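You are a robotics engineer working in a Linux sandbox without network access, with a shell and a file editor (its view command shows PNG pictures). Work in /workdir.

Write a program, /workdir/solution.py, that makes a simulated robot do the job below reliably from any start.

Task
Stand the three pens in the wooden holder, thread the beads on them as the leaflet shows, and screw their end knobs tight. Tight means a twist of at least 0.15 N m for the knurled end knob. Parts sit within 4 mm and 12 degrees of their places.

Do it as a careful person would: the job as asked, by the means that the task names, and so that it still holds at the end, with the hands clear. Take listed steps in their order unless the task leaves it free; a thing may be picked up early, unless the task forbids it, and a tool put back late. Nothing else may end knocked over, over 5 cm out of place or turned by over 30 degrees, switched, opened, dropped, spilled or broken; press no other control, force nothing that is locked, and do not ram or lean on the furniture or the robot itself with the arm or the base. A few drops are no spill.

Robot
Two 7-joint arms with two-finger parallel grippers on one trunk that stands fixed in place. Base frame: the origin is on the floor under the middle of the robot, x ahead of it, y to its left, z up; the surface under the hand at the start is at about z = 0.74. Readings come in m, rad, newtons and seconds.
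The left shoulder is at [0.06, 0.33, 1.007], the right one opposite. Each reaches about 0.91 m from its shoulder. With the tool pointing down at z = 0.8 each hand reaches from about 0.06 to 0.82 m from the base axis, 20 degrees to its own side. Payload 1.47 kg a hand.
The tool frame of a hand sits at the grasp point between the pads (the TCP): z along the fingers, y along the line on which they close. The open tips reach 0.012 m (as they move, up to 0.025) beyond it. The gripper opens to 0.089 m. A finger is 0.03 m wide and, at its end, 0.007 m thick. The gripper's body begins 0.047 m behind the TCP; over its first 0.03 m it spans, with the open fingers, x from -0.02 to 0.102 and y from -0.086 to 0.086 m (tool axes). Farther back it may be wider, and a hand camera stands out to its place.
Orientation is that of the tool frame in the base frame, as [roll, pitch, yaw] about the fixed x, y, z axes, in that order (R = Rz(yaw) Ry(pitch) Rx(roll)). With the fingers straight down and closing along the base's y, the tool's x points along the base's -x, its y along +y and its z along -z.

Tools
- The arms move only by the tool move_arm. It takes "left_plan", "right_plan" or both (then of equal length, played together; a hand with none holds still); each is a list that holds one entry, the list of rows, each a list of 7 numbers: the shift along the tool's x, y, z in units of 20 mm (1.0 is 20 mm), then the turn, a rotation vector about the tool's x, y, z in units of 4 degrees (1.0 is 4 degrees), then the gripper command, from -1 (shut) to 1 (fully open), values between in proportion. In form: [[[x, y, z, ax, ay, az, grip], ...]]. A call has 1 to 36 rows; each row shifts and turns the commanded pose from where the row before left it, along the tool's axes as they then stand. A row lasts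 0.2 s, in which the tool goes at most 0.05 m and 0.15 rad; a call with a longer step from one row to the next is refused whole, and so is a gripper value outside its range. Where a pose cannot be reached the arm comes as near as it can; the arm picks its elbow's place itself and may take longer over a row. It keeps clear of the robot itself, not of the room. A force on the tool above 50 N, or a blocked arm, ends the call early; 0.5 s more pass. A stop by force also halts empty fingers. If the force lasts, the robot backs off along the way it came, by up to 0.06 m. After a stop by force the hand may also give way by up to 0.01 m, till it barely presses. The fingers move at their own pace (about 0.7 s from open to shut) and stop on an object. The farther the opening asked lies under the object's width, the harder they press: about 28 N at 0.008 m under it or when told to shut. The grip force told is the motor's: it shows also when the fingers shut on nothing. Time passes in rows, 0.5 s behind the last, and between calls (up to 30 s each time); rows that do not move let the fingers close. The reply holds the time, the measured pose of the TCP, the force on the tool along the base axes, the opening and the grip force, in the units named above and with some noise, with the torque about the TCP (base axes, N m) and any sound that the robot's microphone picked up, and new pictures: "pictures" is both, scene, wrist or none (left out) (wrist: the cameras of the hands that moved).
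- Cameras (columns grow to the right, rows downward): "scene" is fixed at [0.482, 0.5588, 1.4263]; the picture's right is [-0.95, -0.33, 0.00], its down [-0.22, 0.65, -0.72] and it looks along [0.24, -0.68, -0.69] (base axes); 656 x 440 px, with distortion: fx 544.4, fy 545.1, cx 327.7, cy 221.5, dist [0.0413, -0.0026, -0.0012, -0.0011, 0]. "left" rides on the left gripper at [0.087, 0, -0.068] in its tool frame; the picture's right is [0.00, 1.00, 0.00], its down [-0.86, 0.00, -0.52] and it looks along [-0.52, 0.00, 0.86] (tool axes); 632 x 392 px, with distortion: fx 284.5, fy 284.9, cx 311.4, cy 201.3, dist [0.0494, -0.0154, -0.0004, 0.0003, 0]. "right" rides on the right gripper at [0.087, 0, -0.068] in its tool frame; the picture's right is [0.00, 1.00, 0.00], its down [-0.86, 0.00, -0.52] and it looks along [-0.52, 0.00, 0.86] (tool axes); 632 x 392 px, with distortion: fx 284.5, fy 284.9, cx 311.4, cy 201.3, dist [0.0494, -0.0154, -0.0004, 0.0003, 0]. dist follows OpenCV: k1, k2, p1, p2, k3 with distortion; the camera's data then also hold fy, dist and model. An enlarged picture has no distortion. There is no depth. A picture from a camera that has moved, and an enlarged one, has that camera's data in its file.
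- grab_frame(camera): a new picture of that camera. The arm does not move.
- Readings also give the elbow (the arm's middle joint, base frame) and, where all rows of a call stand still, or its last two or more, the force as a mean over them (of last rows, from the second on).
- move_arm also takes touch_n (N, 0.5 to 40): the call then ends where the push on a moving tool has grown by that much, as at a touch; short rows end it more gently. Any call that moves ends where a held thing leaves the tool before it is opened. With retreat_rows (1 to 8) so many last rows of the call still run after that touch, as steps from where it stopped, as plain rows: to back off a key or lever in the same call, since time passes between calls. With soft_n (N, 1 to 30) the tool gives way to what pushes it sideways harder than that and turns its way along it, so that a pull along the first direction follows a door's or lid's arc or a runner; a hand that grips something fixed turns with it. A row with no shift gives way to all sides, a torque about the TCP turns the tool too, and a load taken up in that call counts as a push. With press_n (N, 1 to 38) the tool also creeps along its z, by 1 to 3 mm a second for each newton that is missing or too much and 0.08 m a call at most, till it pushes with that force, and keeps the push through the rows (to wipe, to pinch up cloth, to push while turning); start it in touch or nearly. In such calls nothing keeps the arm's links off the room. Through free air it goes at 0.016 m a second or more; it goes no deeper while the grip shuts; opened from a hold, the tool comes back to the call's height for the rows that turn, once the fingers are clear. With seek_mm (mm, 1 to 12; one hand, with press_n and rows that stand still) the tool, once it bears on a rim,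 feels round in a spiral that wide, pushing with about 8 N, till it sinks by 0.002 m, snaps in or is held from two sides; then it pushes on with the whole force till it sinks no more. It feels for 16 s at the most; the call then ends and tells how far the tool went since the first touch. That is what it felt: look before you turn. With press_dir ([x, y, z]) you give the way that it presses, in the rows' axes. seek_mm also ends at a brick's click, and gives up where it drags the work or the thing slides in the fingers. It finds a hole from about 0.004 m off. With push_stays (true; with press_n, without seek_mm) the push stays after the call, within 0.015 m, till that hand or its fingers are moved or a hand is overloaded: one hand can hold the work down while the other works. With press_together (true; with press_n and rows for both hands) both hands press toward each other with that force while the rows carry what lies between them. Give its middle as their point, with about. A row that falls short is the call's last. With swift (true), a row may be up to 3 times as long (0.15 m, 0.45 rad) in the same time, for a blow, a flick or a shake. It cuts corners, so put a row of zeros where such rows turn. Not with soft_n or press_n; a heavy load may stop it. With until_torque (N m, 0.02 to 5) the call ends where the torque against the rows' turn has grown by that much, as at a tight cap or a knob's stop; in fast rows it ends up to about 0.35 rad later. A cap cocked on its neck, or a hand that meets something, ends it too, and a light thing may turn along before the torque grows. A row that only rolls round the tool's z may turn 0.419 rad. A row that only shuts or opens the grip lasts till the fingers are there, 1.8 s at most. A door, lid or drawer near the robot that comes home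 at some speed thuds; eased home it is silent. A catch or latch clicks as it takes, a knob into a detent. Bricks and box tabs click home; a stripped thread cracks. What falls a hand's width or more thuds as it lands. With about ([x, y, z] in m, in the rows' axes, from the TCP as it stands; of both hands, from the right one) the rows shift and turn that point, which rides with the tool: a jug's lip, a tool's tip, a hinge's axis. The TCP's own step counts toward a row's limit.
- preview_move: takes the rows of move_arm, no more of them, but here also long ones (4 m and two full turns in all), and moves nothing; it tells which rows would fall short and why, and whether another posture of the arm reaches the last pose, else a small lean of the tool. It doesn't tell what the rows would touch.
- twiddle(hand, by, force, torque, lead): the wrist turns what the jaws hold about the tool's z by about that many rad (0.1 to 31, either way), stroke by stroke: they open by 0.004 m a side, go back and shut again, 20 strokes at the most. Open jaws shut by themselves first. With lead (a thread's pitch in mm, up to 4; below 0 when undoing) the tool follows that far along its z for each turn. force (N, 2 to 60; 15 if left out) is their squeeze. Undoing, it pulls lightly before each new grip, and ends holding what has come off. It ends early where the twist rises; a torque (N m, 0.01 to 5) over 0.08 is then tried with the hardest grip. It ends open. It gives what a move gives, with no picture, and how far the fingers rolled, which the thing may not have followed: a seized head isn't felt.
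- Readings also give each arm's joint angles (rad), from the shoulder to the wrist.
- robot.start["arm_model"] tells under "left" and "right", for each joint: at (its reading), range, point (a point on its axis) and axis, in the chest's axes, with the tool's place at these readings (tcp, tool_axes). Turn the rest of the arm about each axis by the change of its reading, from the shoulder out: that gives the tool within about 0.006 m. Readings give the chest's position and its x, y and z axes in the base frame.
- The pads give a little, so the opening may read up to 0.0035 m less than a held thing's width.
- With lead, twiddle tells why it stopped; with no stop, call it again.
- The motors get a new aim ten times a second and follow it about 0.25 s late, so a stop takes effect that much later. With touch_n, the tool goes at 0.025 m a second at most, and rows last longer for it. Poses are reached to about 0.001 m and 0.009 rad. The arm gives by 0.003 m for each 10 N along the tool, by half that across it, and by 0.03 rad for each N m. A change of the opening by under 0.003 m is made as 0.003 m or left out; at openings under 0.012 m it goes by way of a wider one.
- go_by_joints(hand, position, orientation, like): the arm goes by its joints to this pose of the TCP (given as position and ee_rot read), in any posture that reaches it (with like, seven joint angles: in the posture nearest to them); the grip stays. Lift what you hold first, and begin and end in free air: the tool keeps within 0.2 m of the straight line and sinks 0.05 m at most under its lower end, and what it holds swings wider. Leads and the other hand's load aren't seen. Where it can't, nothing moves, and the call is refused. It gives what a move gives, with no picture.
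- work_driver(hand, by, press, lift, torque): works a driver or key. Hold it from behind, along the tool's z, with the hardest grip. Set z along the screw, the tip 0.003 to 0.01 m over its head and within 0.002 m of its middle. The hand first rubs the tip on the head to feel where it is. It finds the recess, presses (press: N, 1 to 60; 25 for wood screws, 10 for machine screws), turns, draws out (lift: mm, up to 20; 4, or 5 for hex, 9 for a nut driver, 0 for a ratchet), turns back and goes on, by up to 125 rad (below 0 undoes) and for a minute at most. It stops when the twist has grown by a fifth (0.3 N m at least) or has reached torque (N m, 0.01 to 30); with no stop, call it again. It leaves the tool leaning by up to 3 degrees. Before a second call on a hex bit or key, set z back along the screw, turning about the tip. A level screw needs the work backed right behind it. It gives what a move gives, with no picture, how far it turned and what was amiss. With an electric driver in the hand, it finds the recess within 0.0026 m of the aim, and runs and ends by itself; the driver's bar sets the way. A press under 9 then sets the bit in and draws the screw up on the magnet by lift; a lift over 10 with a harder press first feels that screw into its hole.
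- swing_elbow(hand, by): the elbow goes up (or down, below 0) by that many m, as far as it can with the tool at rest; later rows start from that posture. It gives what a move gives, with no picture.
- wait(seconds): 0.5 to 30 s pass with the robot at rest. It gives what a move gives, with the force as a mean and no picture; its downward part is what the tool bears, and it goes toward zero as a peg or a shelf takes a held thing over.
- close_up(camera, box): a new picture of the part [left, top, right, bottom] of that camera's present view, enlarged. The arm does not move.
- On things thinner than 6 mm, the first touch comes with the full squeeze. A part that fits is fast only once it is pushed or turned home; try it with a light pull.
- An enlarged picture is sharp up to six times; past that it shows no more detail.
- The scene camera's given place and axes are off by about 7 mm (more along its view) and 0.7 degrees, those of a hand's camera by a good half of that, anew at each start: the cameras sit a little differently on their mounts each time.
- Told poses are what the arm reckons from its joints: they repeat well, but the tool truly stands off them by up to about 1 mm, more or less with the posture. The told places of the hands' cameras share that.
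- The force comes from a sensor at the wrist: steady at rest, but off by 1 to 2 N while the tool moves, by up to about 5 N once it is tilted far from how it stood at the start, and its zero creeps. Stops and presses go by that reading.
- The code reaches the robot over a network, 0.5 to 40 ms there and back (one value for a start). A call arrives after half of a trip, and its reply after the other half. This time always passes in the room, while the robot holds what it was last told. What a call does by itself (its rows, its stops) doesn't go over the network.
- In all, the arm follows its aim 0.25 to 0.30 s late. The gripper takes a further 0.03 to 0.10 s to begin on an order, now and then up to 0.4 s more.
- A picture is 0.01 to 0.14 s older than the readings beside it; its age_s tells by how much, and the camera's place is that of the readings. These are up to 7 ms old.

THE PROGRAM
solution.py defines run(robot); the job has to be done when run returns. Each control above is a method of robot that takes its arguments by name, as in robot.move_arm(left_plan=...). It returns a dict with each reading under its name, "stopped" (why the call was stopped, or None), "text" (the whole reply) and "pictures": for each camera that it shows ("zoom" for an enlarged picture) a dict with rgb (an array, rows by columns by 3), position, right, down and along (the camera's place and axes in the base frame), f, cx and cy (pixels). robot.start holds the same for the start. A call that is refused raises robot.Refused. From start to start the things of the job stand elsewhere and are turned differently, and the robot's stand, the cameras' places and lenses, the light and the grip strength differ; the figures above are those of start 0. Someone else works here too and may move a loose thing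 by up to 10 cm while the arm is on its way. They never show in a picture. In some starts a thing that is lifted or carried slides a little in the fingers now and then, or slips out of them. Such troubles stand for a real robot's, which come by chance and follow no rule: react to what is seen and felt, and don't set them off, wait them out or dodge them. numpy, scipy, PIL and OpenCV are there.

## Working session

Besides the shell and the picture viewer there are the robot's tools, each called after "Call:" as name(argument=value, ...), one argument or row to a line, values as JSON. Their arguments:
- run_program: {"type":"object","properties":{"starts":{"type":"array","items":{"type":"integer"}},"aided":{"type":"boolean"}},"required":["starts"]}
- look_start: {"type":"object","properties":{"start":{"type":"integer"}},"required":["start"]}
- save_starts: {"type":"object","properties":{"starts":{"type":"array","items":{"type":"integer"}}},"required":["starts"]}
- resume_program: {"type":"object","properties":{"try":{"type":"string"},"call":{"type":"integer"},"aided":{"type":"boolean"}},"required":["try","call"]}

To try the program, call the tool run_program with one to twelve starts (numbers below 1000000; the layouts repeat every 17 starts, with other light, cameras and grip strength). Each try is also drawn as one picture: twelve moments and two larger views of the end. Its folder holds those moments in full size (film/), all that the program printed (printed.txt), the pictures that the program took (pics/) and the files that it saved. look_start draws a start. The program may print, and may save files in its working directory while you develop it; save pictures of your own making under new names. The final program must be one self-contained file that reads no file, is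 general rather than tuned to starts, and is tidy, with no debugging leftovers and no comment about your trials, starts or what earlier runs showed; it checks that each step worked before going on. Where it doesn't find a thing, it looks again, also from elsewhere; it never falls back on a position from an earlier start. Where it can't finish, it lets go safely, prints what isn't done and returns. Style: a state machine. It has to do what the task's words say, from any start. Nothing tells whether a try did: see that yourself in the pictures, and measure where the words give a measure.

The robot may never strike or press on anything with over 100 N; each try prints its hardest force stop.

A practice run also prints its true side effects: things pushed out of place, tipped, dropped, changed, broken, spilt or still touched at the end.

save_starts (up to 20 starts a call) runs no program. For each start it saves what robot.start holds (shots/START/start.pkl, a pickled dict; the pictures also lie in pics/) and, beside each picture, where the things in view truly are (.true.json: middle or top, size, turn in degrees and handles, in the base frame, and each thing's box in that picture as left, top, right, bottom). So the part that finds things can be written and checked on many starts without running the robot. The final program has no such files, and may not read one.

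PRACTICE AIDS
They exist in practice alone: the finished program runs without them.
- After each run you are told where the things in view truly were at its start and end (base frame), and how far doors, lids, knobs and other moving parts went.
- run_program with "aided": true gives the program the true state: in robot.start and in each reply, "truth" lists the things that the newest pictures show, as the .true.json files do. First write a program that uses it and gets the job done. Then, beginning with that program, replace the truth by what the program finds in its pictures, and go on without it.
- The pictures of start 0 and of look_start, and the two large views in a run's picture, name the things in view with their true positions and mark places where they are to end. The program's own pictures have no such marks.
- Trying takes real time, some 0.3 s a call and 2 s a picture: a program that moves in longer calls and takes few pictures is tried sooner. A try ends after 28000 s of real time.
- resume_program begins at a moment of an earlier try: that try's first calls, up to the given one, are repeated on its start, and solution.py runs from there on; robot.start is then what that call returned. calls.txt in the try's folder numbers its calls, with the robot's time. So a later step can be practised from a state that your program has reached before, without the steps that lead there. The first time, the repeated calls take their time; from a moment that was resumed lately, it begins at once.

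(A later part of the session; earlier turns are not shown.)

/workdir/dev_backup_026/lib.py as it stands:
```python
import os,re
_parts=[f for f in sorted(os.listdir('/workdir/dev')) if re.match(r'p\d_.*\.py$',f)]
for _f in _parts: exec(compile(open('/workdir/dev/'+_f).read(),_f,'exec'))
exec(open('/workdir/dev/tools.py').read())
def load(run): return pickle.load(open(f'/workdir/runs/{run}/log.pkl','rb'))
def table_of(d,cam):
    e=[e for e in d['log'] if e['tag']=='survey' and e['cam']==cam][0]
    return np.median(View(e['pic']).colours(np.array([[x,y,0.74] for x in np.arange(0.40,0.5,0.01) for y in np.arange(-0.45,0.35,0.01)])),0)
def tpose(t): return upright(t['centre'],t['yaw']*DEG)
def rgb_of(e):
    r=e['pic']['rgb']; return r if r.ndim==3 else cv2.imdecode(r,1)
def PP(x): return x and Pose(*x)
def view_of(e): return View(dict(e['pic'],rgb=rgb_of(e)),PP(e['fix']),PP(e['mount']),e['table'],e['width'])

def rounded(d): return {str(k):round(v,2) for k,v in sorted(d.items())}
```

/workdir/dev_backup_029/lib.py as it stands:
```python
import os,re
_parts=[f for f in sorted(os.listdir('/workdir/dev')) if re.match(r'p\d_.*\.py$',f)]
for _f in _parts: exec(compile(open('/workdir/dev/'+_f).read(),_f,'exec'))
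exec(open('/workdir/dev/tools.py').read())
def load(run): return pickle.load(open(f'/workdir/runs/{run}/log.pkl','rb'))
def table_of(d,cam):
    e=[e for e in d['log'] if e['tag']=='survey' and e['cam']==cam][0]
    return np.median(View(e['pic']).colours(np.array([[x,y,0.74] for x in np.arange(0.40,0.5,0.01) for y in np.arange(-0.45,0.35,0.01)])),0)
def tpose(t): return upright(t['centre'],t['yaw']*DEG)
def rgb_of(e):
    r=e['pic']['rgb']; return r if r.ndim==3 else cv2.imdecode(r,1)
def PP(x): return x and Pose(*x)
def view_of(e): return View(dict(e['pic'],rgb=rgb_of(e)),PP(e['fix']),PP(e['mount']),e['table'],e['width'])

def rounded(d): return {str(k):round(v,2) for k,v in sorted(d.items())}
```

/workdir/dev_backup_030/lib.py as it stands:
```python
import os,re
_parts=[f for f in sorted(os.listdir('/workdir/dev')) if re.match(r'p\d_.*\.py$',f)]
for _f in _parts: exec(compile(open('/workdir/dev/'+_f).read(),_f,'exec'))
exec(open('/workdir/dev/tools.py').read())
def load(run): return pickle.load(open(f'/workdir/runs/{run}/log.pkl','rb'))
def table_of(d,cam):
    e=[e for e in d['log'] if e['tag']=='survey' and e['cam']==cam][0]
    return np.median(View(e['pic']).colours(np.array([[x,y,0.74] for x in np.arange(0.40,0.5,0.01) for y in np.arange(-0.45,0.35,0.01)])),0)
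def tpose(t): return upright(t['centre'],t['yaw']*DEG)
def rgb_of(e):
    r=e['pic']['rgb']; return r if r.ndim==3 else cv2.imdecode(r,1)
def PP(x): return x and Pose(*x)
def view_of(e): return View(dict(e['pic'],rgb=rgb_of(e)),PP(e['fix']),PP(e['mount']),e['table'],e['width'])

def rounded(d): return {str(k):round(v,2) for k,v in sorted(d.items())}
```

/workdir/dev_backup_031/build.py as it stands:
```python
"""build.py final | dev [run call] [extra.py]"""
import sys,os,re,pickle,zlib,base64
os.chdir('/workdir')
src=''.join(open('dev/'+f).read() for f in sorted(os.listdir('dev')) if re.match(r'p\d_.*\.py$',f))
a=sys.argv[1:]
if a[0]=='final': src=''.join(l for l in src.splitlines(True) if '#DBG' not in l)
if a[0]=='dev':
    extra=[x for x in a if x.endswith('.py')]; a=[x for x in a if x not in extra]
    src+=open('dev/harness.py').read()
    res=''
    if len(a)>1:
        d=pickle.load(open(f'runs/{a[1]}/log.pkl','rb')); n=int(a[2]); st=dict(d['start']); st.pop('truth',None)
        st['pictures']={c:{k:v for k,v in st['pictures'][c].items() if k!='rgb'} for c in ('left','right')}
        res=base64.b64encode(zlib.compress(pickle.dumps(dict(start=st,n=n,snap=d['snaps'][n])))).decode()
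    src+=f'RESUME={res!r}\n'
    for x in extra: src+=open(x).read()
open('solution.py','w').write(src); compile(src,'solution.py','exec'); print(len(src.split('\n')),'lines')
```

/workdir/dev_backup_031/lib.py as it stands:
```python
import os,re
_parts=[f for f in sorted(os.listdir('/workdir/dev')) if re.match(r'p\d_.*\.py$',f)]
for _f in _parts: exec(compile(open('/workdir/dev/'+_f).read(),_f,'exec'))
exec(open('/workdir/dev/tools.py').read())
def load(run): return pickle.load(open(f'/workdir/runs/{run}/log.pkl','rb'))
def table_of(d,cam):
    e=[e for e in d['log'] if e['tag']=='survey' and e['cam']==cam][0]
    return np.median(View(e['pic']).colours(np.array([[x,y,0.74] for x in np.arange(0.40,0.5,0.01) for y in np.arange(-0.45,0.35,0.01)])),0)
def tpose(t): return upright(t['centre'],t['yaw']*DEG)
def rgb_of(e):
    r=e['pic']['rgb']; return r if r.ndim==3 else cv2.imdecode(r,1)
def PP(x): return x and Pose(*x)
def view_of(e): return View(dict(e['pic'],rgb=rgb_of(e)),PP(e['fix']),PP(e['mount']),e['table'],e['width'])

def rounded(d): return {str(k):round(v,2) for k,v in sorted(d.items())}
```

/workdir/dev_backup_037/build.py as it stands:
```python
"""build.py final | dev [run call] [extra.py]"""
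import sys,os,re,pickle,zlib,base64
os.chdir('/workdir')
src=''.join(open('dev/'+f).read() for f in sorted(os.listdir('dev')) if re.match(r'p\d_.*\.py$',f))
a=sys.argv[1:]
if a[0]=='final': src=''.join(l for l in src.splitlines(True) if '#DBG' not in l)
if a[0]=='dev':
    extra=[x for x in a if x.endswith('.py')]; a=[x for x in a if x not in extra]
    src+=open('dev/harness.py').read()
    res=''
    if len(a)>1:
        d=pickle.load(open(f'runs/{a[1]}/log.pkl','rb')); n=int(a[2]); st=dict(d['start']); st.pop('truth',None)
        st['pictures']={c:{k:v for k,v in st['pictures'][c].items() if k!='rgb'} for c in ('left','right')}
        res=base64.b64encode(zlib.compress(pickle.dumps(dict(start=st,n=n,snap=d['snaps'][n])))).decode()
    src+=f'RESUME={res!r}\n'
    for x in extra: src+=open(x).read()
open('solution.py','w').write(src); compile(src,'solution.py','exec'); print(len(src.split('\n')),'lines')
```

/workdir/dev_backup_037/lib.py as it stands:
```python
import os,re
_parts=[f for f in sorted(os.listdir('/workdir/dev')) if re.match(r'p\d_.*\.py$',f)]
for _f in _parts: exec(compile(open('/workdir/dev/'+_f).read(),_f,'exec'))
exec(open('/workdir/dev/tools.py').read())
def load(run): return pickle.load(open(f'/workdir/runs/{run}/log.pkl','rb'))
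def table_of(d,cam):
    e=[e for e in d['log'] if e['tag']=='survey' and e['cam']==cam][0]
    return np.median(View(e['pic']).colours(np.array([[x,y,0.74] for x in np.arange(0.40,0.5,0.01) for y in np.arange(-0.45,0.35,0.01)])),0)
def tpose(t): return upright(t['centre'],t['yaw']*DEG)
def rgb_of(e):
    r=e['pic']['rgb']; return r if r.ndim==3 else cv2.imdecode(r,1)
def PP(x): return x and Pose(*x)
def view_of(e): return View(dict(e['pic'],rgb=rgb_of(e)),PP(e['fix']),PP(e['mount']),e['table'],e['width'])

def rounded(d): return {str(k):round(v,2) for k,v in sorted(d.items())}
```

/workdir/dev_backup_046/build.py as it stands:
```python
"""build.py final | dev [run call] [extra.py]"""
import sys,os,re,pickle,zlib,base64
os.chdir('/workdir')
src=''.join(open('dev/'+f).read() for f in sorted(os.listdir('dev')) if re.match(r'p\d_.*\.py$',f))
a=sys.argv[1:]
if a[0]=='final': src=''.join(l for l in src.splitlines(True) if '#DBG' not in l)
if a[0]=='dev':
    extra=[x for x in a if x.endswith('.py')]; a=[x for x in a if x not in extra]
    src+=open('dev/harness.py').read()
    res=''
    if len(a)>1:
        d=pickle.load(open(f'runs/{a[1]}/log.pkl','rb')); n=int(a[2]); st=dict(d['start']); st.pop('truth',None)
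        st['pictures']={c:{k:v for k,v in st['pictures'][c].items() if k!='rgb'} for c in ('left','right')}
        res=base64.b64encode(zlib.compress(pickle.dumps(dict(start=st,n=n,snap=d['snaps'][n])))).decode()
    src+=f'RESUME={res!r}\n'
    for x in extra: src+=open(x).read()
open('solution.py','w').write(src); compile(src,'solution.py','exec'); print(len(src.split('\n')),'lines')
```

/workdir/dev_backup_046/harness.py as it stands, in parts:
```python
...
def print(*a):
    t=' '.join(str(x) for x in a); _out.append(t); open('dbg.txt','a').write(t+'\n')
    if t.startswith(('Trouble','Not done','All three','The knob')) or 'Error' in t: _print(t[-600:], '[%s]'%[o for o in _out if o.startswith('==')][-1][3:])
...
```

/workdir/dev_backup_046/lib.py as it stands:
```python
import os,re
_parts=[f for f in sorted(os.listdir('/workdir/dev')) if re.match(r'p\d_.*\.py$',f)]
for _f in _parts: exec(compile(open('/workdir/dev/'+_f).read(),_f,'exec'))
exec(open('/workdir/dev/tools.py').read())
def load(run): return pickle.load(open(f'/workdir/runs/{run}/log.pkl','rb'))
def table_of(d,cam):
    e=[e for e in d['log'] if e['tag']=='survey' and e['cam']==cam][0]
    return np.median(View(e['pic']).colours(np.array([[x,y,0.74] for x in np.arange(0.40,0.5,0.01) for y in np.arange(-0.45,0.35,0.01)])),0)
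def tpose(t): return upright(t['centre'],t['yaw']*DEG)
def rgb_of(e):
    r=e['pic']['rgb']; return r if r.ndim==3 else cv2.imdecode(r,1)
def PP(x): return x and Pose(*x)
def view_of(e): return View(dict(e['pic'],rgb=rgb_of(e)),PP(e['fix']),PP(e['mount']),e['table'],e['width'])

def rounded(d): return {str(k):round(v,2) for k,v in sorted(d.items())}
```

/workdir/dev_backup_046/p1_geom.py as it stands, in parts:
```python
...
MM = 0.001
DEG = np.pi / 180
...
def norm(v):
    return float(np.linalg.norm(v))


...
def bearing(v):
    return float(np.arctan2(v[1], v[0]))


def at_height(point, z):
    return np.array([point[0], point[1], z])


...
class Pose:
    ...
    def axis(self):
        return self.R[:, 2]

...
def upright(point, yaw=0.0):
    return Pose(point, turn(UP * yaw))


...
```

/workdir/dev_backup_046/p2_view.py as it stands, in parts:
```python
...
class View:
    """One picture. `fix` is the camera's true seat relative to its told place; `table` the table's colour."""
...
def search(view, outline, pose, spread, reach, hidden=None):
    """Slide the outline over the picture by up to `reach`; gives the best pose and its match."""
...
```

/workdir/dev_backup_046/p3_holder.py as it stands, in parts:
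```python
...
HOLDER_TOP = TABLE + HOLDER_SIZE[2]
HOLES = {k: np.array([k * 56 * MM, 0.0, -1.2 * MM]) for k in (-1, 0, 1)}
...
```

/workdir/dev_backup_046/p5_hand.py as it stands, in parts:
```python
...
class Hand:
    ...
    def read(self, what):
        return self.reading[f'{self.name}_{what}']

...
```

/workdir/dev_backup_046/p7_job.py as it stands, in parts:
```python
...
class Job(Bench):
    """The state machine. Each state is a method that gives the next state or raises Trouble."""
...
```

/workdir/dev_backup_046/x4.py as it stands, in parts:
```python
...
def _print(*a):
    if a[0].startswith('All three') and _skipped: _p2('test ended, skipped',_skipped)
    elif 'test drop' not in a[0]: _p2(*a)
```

View /workdir/v/a.png

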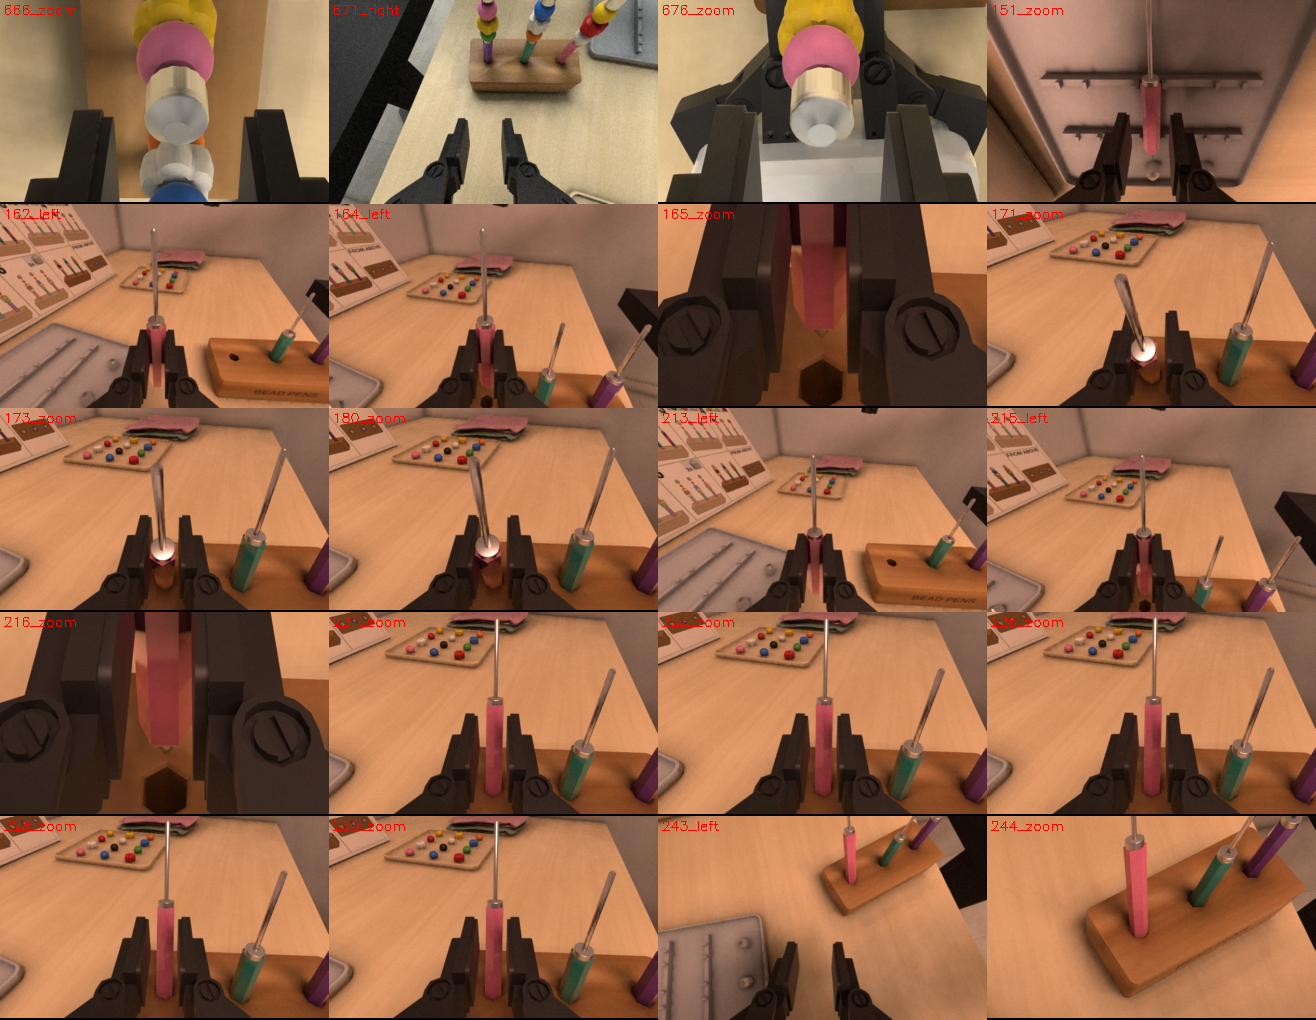

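```bash
cd /workdir; cat > dev/x7.py <<'E'

DEV_TROUBLES=4; DEV_CLOCK=6000
_np=Job.next_part
def _next(self):
    if all(p.done for p in self.parts[:3]): _print('pens done'); return None
    return _np(self)
Job.next_part=_next
E
python dev/build.py dev dev/x7.py; python - <<'E'
import json
exec(open('dev/lib.py').read())
from PIL import Image
P='/workdir/runs/046_start2018/pics/'
def V(n):
    d=json.load(open(P+n+'.json')); d['rgb']=np.array(Image.open(P+n+'.png').convert('RGB')); return View(d,opening=0.02)
for n in ['075_zoom','087_zoom','117_zoom','130_zoom','151_zoom','162_left','164_left','165_zoom','171_zoom','204_zoom','213_left','216_zoom','221_zoom']:
    t=V(n).tool; print(n,t.p,'az',round(bearing(t.axis)/DEG,1),'elev',round(np.arcsin(t.axis[2])/DEG,1))
E
grep -h "seated" runs/03[01]_*/dbg.txt | awk '{print $2,$3,$4}' | sort | uniq -c | sort -k1nr | head -40
```

```text
2183 lines
075_zoom [0.743 0.191 0.772] az 177.2 elev -85.0
087_zoom [0.364 0.019 0.856] az -95.8 elev -4.6
117_zoom [0.736 0.08  0.773] az 148.7 elev -89.9
130_zoom [0.414 0.036 0.856] az -83.7 elev 1.4
151_zoom [0.739 0.135 0.797] az 174.9 elev -87.4
162_left [0.548 0.147 0.869] az -71.7 elev -2.7
164_left [0.464 0.051 0.858] az -71.8 elev -1.1
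165_zoom [0.464 0.052 0.858] az -71.8 elev -1.1
171_zoom [0.464 0.053 0.824] az -71.8 elev -0.6
204_zoom [0.387 0.215 0.767] az -117.2 elev -88.2
213_left [0.548 0.146 0.868] az -71.7 elev -1.8
216_zoom [0.463 0.053 0.866] az -71.8 elev -2.4
221_zoom [0.464 0.053 0.837] az -71.9 elev -2.5
     27 stopped in row
      3 None 0 -104
      2 None 0 [
      2 None 1 -104
      2 None 14 [
      1 None 0 -103
      1 None 0 [-0.096
      1 None 0 [-0.126
      1 None 0 [-0.348
      1 None 0 [-0.4
      1 None 0 [-0.668
      1 None 1 [-0.152
      1 None 1 [0.63
      1 None 11 [-0.125
      1 None 14 [-0.072
      1 None 2 -103
      1 None 2 -104
      1 None 2 [-0.46
      1 None 3 [-0.072
      1 None 3 [0.311
      1 None 5 [-0.34
      1 the pose is
```

Call:
run_program(
  starts=[2018],
  aided=true,
)

```text
start 2018: the program ran to its end; ended at 223 s after 154 calls; force stops 0; side effects: none; picture: runs/047_start2018/film.png
truly, at the start (base frame, m): wooden pen holder middle [0.779, -0.081, 0.761], turned -130.0 degrees; pink bead pen middle [0.754, 0.135, 0.758], turned -3.0 degrees; white round bead middle [0.709, -0.318, 0.752], turned -86.0 degrees; red flower bead middle [0.642, -0.231, 0.752], turned -86.0 degrees; yellow round bead middle [0.773, -0.359, 0.752], turned -86.0 degrees; teal bead pen middle [0.751, 0.079, 0.758], turned -3.0 degrees; orange round bead middle [0.653, -0.368, 0.752], turned -86.0 degrees; white flower bead middle [0.765, -0.268, 0.752], turned -86.0 degrees; blue round bead middle [0.702, -0.226, 0.752], turned -86.0 degrees; purple bead pen middle [0.757, 0.191, 0.758], turned -3.0 degrees; green round bead middle [0.646, -0.276, 0.752], turned -86.0 degrees; yellow flower bead middle [0.713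, -0.364, 0.752], turned -86.0 degrees; pink round bead middle [0.762, -0.221, 0.752], turned -86.0 degrees; knurled end knob middle [0.655, 0.196, 0.752], turned 87.0 degrees; knurled end knob middle [0.652, 0.14, 0.752], turned 87.0 degrees; knurled end knob middle [0.649, 0.084, 0.752], turned 87.0 degrees
truly, at the end (base frame, m): wooden pen holder middle [0.416, 0.02, 0.761], turned -164.0 degrees; pink bead pen middle [0.471, 0.035, 0.816], turned -44.0 degrees; white round bead middle [0.709, -0.318, 0.752], turned -86.0 degrees; red flower bead middle [0.642, -0.231, 0.752], turned -86.0 degrees; yellow round bead middle [0.773, -0.359, 0.752], turned -86.0 degrees; teal bead pen middle [0.417, 0.02, 0.816], turned -104.0 degrees; orange round bead middle [0.653, -0.368, 0.752], turned -86.0 degrees; white flower bead middle [0.765, -0.268, 0.752], turned -86.0 degrees; blue round bead middle [0.702, -0.226, 0.752], turned -86.0 degrees; purple bead pen middle [0.363, 0.004, 0.816], turned -104.0 degrees; green round bead middle [0.646, -0.276, 0.752], turned -86.0 degrees; yellow flower bead middle [0.713, -0.364, 0.752], turned -86.0 degrees; pink round bead middle [0.762, -0.221, 0.752], turned -86.0 degrees; knurled end knob middle [0.655, 0.196, 0.752], turned 87.0 degrees; knurled end knob middle [0.652, 0.14, 0.752], turned 87.0 degrees; knurled end knob middle [0.649, 0.084, 0.752], turned 87.0 degrees
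pens done
```

```bash
cd /workdir; grep -v "swing\|calibration" runs/047_start2018/dbg.txt | cut -c1-200 | tail -45; python - <<'E'
import re,glob
for f in sorted(glob.glob('runs/0[234]*/dbg.txt')):
    L=open(f).read().split('\n'); out=[]
    for i,l in enumerate(L):
        if l.startswith('   seated'):
            m=re.search(r'(stopped|None).*?(\d+) (-?\d+) \[([^\]]*)\]',l)
            if m:
                n=0
                for k in L[i+1:i+12]:
                    if k.startswith('==') or k.startswith('Trouble'): break
                    n+=k.startswith('   standing')
                w=[k for k in L[:i] if 'held pen' in k][-1].split()[-1]
                out.append('%s/s%s/z%.0f/w%.1f/n%d'%(m[3],m[2],float(m[4].split()[2]),float(w)*1000,n))
    if out: print(f[5:-8],' '.join(out))
E
```

```text
   holder moved 1.7
== 38 calibrate  t=63
   ink {1: 0.16598796844482422, -1: 0.040369343012571335}
== 58 find_part purple pen t=97
   candidate [0.734 0.192 0.758] [0.687 0.194 0.756] [ 0.999 -0.052  0.013] {'barrel': 0.98, 'cone': 0.55, 'end': 0.99, 'rod': 0.74} 0.3
== 61 pick_pen purple pen t=100
   pen 0.82 [ 0.999 -0.052 -0.002] [-0.533  0.094  1.633] {'barrel': 0.94, 'collar': 0.55, 'cone': 0.58, 'end': 0.77, 'rod': 0.95}
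   pen 0.82 [ 0.999 -0.054 -0.003] [0.368 0.04  0.378] {'barrel': 0.92, 'collar': 0.55, 'cone': 0.56, 'end': 0.85, 'rod': 0.8}
== 68 stand_pen purple pen t=109
   holder moved 1.9
   held pen [ 0.407 -0.103 -1.161] [-0.285 -0.652  0.056] {'barrel': 0.9, 'collar': 0.73, 'cone': 0.59, 'end': 0.59, 'rod': 0.92} 0.0136
   held pen [-0.921  0.014  0.028] [0.029 0.782 0.069] {'barrel': 0.82, 'collar': 0.91, 'cone': 0.55, 'end': 0.51, 'rod': 0.9} 0.0136
   hole [-0.326  0.987  0.007] 0.97 23 [-0.4, 0.457, 0.62, 2.51, 1.553, 1.229, -2.887]
   seated stopped 14 -96 [ 0.269  0.224 21.594] [1.0, 0.7, 0.6]
   standing [-0.732  0.112 -1.014] {'barrel': 0.86, 'collar': 0.85, 'end': 0.68, 'rod': 0.93} [-2.892 -0.044 24.89 ] {'barrel': 0.52, 'collar': 0.17, 'end': 0.22, 'rod': 0.09}
   standing [-0.401  0.476 -0.333] {'barrel': 0.96, 'collar': 0.85, 'end': 0.47, 'rod': 0.87} [ 0.073  0.752 17.616] {'barrel': 0.73, 'collar': 0.23, 'end': 0.38, 'rod': 0.83}
== 90 find_part teal pen t=138
   candidate [0.728 0.082 0.758] [0.681 0.082 0.756] [ 0.999 -0.054 -0.004] {'barrel': 0.64, 'cone': 0.53, 'end': 0.87, 'rod': 0.55} 0.36
== 93 pick_pen teal pen t=143
   pen 0.84 [ 0.999 -0.053 -0.002] [-0.241  0.166  1.198] {'barrel': 0.95, 'collar': 0.68, 'cone': 0.69, 'end': 0.85, 'rod': 0.77}
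   pen 0.83 [ 0.999 -0.05  -0.011] [-0.51  -0.1    0.691] {'barrel': 0.89, 'collar': 0.76, 'cone': 0.68, 'end': 0.78, 'rod': 0.91}
== 100 stand_pen teal pen t=152
   [call 103 ['left hand out of reach, approached as far as the arm can: row 1']]
   elbow left [0.1939, 0.4161, 1.2578] [0.1882, 0.3649, 1.273] [-0.18  -0.619 -0.43 ]
   [call 106 ['left hand out of reach, approached as far as the arm can: row 1']]
   elbow left [0.2351, 0.462, 1.208] [0.2439, 0.4161, 1.225] [-0.45   0.281  0.03 ]
   held pen [-0.932  0.227 -1.472] [ 0.035 -0.912 -0.04 ] {'barrel': 0.48, 'collar': 0.69, 'cone': 0.48, 'end': 0.83, 'rod': 0.91} 0.0136
   held pen [-0.216 -0.38  -0.396] [-0.221 -0.335 -0.109] {'barrel': 0.66, 'collar': 0.71, 'cone': 0.69, 'end': 0.79, 'rod': 0.86} 0.0136
   hole [ 0.018  0.34  -0.   ] 0.67 12 [-0.443, 0.553, 0.588, 2.478, 1.705, 1.274, -3.005]
   seated stopped 14 -84 [ 0.467  0.055 19.871] [1.1, 0.0, 0.4]
   standing [-1.085 -0.138 -2.545] {'barrel': 0.97, 'collar': 0.82, 'end': 0.55, 'rod': 0.95} [-0.623  0.33  18.037] {'barrel': 0.74, 'collar': 0.13, 'end': 0.3, 'rod': 0.63}
   standing [-0.452 -0.382 -2.013] {'barrel': 0.86, 'collar': 0.76, 'end': 0.47, 'rod': 0.9} [-0.161 -0.568 21.765] {'barrel': 0.62, 'collar': 0.25, 'end': 0.2, 'rod': 0.97}
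== 123 find_part pink pen t=182
   candidate [0.732 0.136 0.758] [0.684 0.139 0.756] [ 0.999 -0.052  0.012] {'barrel': 0.98, 'cone': 0.65, 'end': 0.99, 'rod': 0.87} 0.43
== 126 pick_pen pink pen t=186
   pen 0.86 [ 0.999 -0.053  0.004] [ 0.477 -0.297  1.992] {'barrel': 0.98, 'collar': 0.49, 'cone': 0.82, 'end': 0.83, 'rod': 0.93}
   pen 0.79 [ 0.999 -0.053  0.001] [ 0.012 -0.131  0.095] {'barrel': 0.95, 'collar': 0.52, 'cone': 0.36, 'end': 0.77, 'rod': 0.89}
== 133 stand_pen pink pen t=195
   held pen [-1.735 -0.047 -3.246] [-0.114 -1.542  0.038] {'barrel': 0.44, 'collar': 0.78, 'cone': 0.71, 'end': 0.63, 'rod': 0.74} 0.0136
   held pen [ 0.38  -0.35  -0.504] [-0.174 -0.694  0.015] {'barrel': 0.88, 'collar': 0.77, 'cone': 0.61, 'end': 0.74, 'rod': 0.84} 0.0136
   hole [-0.31   0.39  -0.002] 0.6 20 [-0.353, 0.466, 0.503, 2.489, 1.943, 1.25, -3.004]
   seated stopped 14 -72 [ 0.015  1.026 18.697] [0.7, 0.7, 0.3]
   standing [-0.199  0.101 -2.089] {'barrel': 0.94, 'collar': 0.84, 'end': 0.79, 'rod': 0.9} [ 0.429  0.297 18.725] {'barrel': 0.69, 'collar': 0.23, 'end': 0.27, 'rod': 0.28}
   standing [-0.037  0.705 -0.131] {'barrel': 0.99, 'collar': 0.85, 'end': 0.3, 'rod': 0.92} [ 0.161  0.307 22.563] {'barrel': 0.72, 'collar': 0.25, 'end': 0.25, 'rod': 0.99}
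margins {'left elbow': (0.462, 105, 'stand_pen'), 'left': (-0.0, 'q7', 113, 'stand_pen/rock_pen'), 'right elbow': (0.328, 7, 'survey/park'), 'right': (-0.01, 'q7', 6, 'survey/park')} t 222.6
031_start25 -104/s0/z1/w13.6/n1 -103/s1/z22/w12.0/n5 -103/s3/z35/w13.6/n0 -83/s14/z23/w13.6/n2 -104/s1/z1/w13.6/n1
031_start27 -104/s1/z22/w13.6/n4 -104/s0/z1/w13.6/n1 -104/s1/z1/w13.6/n1
031_start32 -104/s0/z23/w13.7/n2 -104/s0/z0/w13.7/n1 -104/s2/z2/w13.7/n1
031_start33 -104/s0/z23/w13.7/n2 -103/s2/z22/w13.7/n2 -103/s2/z22/w13.7/n2
031_start40 -104/s1/z22/w13.7/n2 -103/s2/z2/w13.7/n1 -103/s0/z0/w13.7/n1
031_start46 -96/s14/z20/w13.7/n2 -84/s14/z19/w13.7/n2 -74/s14/z21/w13.7/n2
032_start21 -104/s1/z23/w13.7/n2 -104/s1/z2/w13.7/n1 -104/s3/z23/w13.7/n3
033_start20 -104/s1/z23/w13.7/n1 -103/s2/z2/w13.7/n1 -103/s2/z23/w13.7/n1
033_start33 -104/s0/z22/w13.2/n2 -103/s1/z21/w12.7/n2 -103/s2/z22/w13.7/n1
033_start46 -96/s14/z19/w13.7/n1 -85/s14/z19/w13.7/n2 -73/s14/z19/w13.7/n5
034_start21 -104/s9/z22/w13.7/n2 -103/s1/z23/w13.7/n2 -103/s0/z0/w13.7/n1
035_start28 -84/s14/z31/w13.6/n0 -84/s14/z20/w13.6/n2 -104/s1/z19/w13.6/n2
036_start28 -96/s14/z23/w13.6/n2 -104/s2/z2/w13.6/n1
038_start12 -96/s14/z21/w13.4/n2 -84/s14/z21/w13.4/n2 -72/s14/z22/w13.4/n2
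047_start2018 -96/s14/z22/w13.6/n2 -84/s14/z20/w13.6/n2 -72/s14/z19/w13.6/n2
```

```bash
cd /workdir; cat > dev/t34.py <<'E'
exec(open('dev/lib.py').read())
import glob,re
for f in sorted(glob.glob('runs/0[34]*/log.pkl')):
    r=f.split('/')[1]
    if r[:3] in ('030','039','040','041','042','043','044','045'): continue
    d=load(r); L=[l for l in open(f[:-7]+'dbg.txt') if l.startswith('   seated')]
    E=[e for e in d['log'] if e['tag'].split('/')[-1]=='stand_pen' and e['truth']]
    for e,l in zip(E,L):
        t=[x for x in e['truth'] if x['name']==e['part'].replace(' pen',' bead pen')]; h=[x for x in e['truth'] if 'holder' in x['name']]
        if not t or not h: continue
        t,h=t[0],h[0]; H=upright(at_height(np.array(h['centre']),HOLDER_TOP),h['yaw']*DEG)
        off=min((np.array(t['centre'])-H(HOLES[k]) for k in HOLES),key=lambda v:norm(v[:2]))
        m=re.search(r'(stopped|None).*?(\d+) (-?\d+) \[([^\]]*)\]',l)
        print(r,e['part'][:4],'az',m[3],'spin',(t['yaw']-h['yaw']+30)%60-30,'tilt',t.get('tilt'),'off',np.round(off[:2]/MM),'w',e['width'],'z',round(float(m[4].split()[2])))
E
python dev/t34.py
```

```text
031_start25 pink az -104 spin 0.0 tilt 0 off [-1.  0.] w 0.0136 z 1
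031_start25 teal az -103 spin -30.0 tilt 1 off [0. 1.] w 0.012 z 22
031_start25 teal az -103 spin 2.0 tilt 18 off [ 2. 16.] w 0.0136 z 35
031_start25 teal az -83 spin 21.0 tilt 1 off [1. 0.] w 0.0136 z 23
031_start25 purp az -104 spin 0.0 tilt 0 off [-1.  1.] w 0.0136 z 1
031_start27 purp az -104 spin 6.0 tilt 1 off [-0.  0.] w 0.0136 z 22
031_start27 teal az -104 spin 0.0 tilt 0 off [0. 0.] w 0.0136 z 1
031_start27 pink az -104 spin 0.0 tilt 0 off [ 0. -0.] w 0.0136 z 1
031_start32 purp az -104 spin 0.0 tilt 1 off [ 1. -1.] w 0.0137 z 23
031_start32 teal az -104 spin 0.0 tilt 0 off [0. 0.] w 0.0137 z 0
031_start32 pink az -104 spin 0.0 tilt 1 off [ 0. -0.] w 0.0137 z 2
031_start33 pink az -104 spin 0.0 tilt 1 off [-1. -2.] w 0.0137 z 23
031_start33 teal az -103 spin -1.0 tilt 0 off [-1. -1.] w 0.0137 z 22
031_start33 purp az -103 spin -7.0 tilt 1 off [ 0. -2.] w 0.0137 z 22
031_start40 purp az -104 spin 0.0 tilt 0 off [-1. -2.] w 0.0137 z 22
031_start40 teal az -103 spin 0.0 tilt 0 off [-1. -2.] w 0.0137 z 2
031_start40 pink az -103 spin -1.0 tilt 1 off [0. 1.] w 0.0137 z 0
031_start46 purp az -96 spin 8.0 tilt 0 off [-1.  0.] w 0.0137 z 20
031_start46 teal az -84 spin 20.0 tilt 2 off [-1.  3.] w 0.0137 z 19
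031_start46 pink az -74 spin -30.0 tilt 2 off [-1.  4.] w 0.0137 z 21
032_start21 pink az -104 spin 0.0 tilt 0 off [-1. -2.] w 0.0137 z 23
032_start21 teal az -104 spin 0.0 tilt 0 off [ 0. -1.] w 0.0137 z 2
032_start21 purp az -104 spin 0.0 tilt 0 off [-1. -0.] w 0.0137 z 23
033_start20 purp az -104 spin -1.0 tilt 0 off [-1. -2.] w 0.0137 z 23
033_start20 teal az -103 spin 0.0 tilt 0 off [-2. -1.] w 0.0137 z 2
033_start20 pink az -103 spin 0.0 tilt 0 off [-2. -1.] w 0.0137 z 23
033_start33 pink az -104 spin -16.0 tilt 0 off [-0. -1.] w 0.0132 z 22
033_start33 teal az -103 spin -22.0 tilt 1 off [0. 1.] w 0.0127 z 21
033_start33 purp az -103 spin -1.0 tilt 0 off [-1. -1.] w 0.0137 z 22
033_start46 purp az -96 spin 8.0 tilt 1 off [-0. -1.] w 0.0137 z 19
033_start46 teal az -85 spin 18.0 tilt 1 off [0. 2.] w 0.0137 z 19
033_start46 pink az -73 spin 28.0 tilt 2 off [-1.  3.] w 0.0137 z 19
034_start21 pink az -104 spin 0.0 tilt 1 off [-0. -2.] w 0.0137 z 22
034_start21 teal az -103 spin 0.0 tilt 0 off [ 0. -1.] w 0.0137 z 23
034_start21 purp az -103 spin -1.0 tilt 1 off [-2. -1.] w 0.0137 z 0
035_start28 teal az -84 spin 19.0 tilt 3 off [-1.  7.] w 0.0136 z 31
035_start28 teal az -84 spin 20.0 tilt 2 off [-1.  5.] w 0.0136 z 20
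035_start28 pink az -104 spin 8.0 tilt 1 off [-1.  1.] w 0.0136 z 19
036_start28 purp az -96 spin 10.0 tilt 0 off [-1. -2.] w 0.0136 z 23
036_start28 pink az -104 spin 0.0 tilt 1 off [-1. -0.] w 0.0136 z 2
038_start12 purp az -96 spin 8.0 tilt 0 off [ 1. -1.] w 0.0134 z 21
038_start12 teal az -84 spin 12.0 tilt 1 off [-1. -1.] w 0.0134 z 21
038_start12 pink az -72 spin -28.0 tilt 0 off [-1. -0.] w 0.0134 z 22
047_start2018 purp az -96 spin 8.0 tilt 1 off [-0. -1.] w 0.0136 z 22
047_start2018 teal az -84 spin 20.0 tilt 1 off [1. 0.] w 0.0136 z 20
047_start2018 pink az -72 spin -28.0 tilt 1 off [-1.  2.] w 0.0136 z 19
```

```bash
cd /workdir && ls && ls dev && wc -l dev/p*.py && diff -rq dev dev_backup_046 | head
```

```text
dev
dev_backup_026
dev_backup_029
dev_backup_030
dev_backup_031
dev_backup_037
dev_backup_046
mont.py
pics
runs
shots
solution.py
start0
tile.py
tilelog.py
v
a1.py
a2.py
base0.py
build.py
e1.py
e2.py
e3.py
e4.py
e5.py
e6.py
e7.py
ed.py
fix.pkl
harness.py
k1.py
k2.py
k3.py
kin.py
lib.py
lint.py
p1_geom.py
p2_view.py
p3_holder.py
p4_parts.py
p5_hand.py
p6_bench.py
p7_job.py
rec.py
show.py
slides.py
t1.py
t10.py
t11.py
t12.py
t13.py
t14.py
t15.py
t16.py
t17.py
t18.py
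t19.py
t2.py
t20.py
t21.py
t22.py
t23.py
t24.py
t25.py
t26.py
t27.py
t28.py
t29.py
t3.py
t30.py
t31.py
t32.py
t33.py
t34.py
t4.py
t5.py
t6.py
t7.py
t8.py
t9.py
tools.py
x1.py
x2.py
x3.py
x4.py
x4a.py
x5.py
x6.py
x7.py
   107 dev/p1_geom.py
   314 dev/p2_view.py
   145 dev/p3_holder.py
   267 dev/p4_parts.py
   242 dev/p5_hand.py
   449 dev/p6_bench.py
   556 dev/p7_job.py
  2080 total
Only in dev: t34.py
Only in dev: x7.py
```

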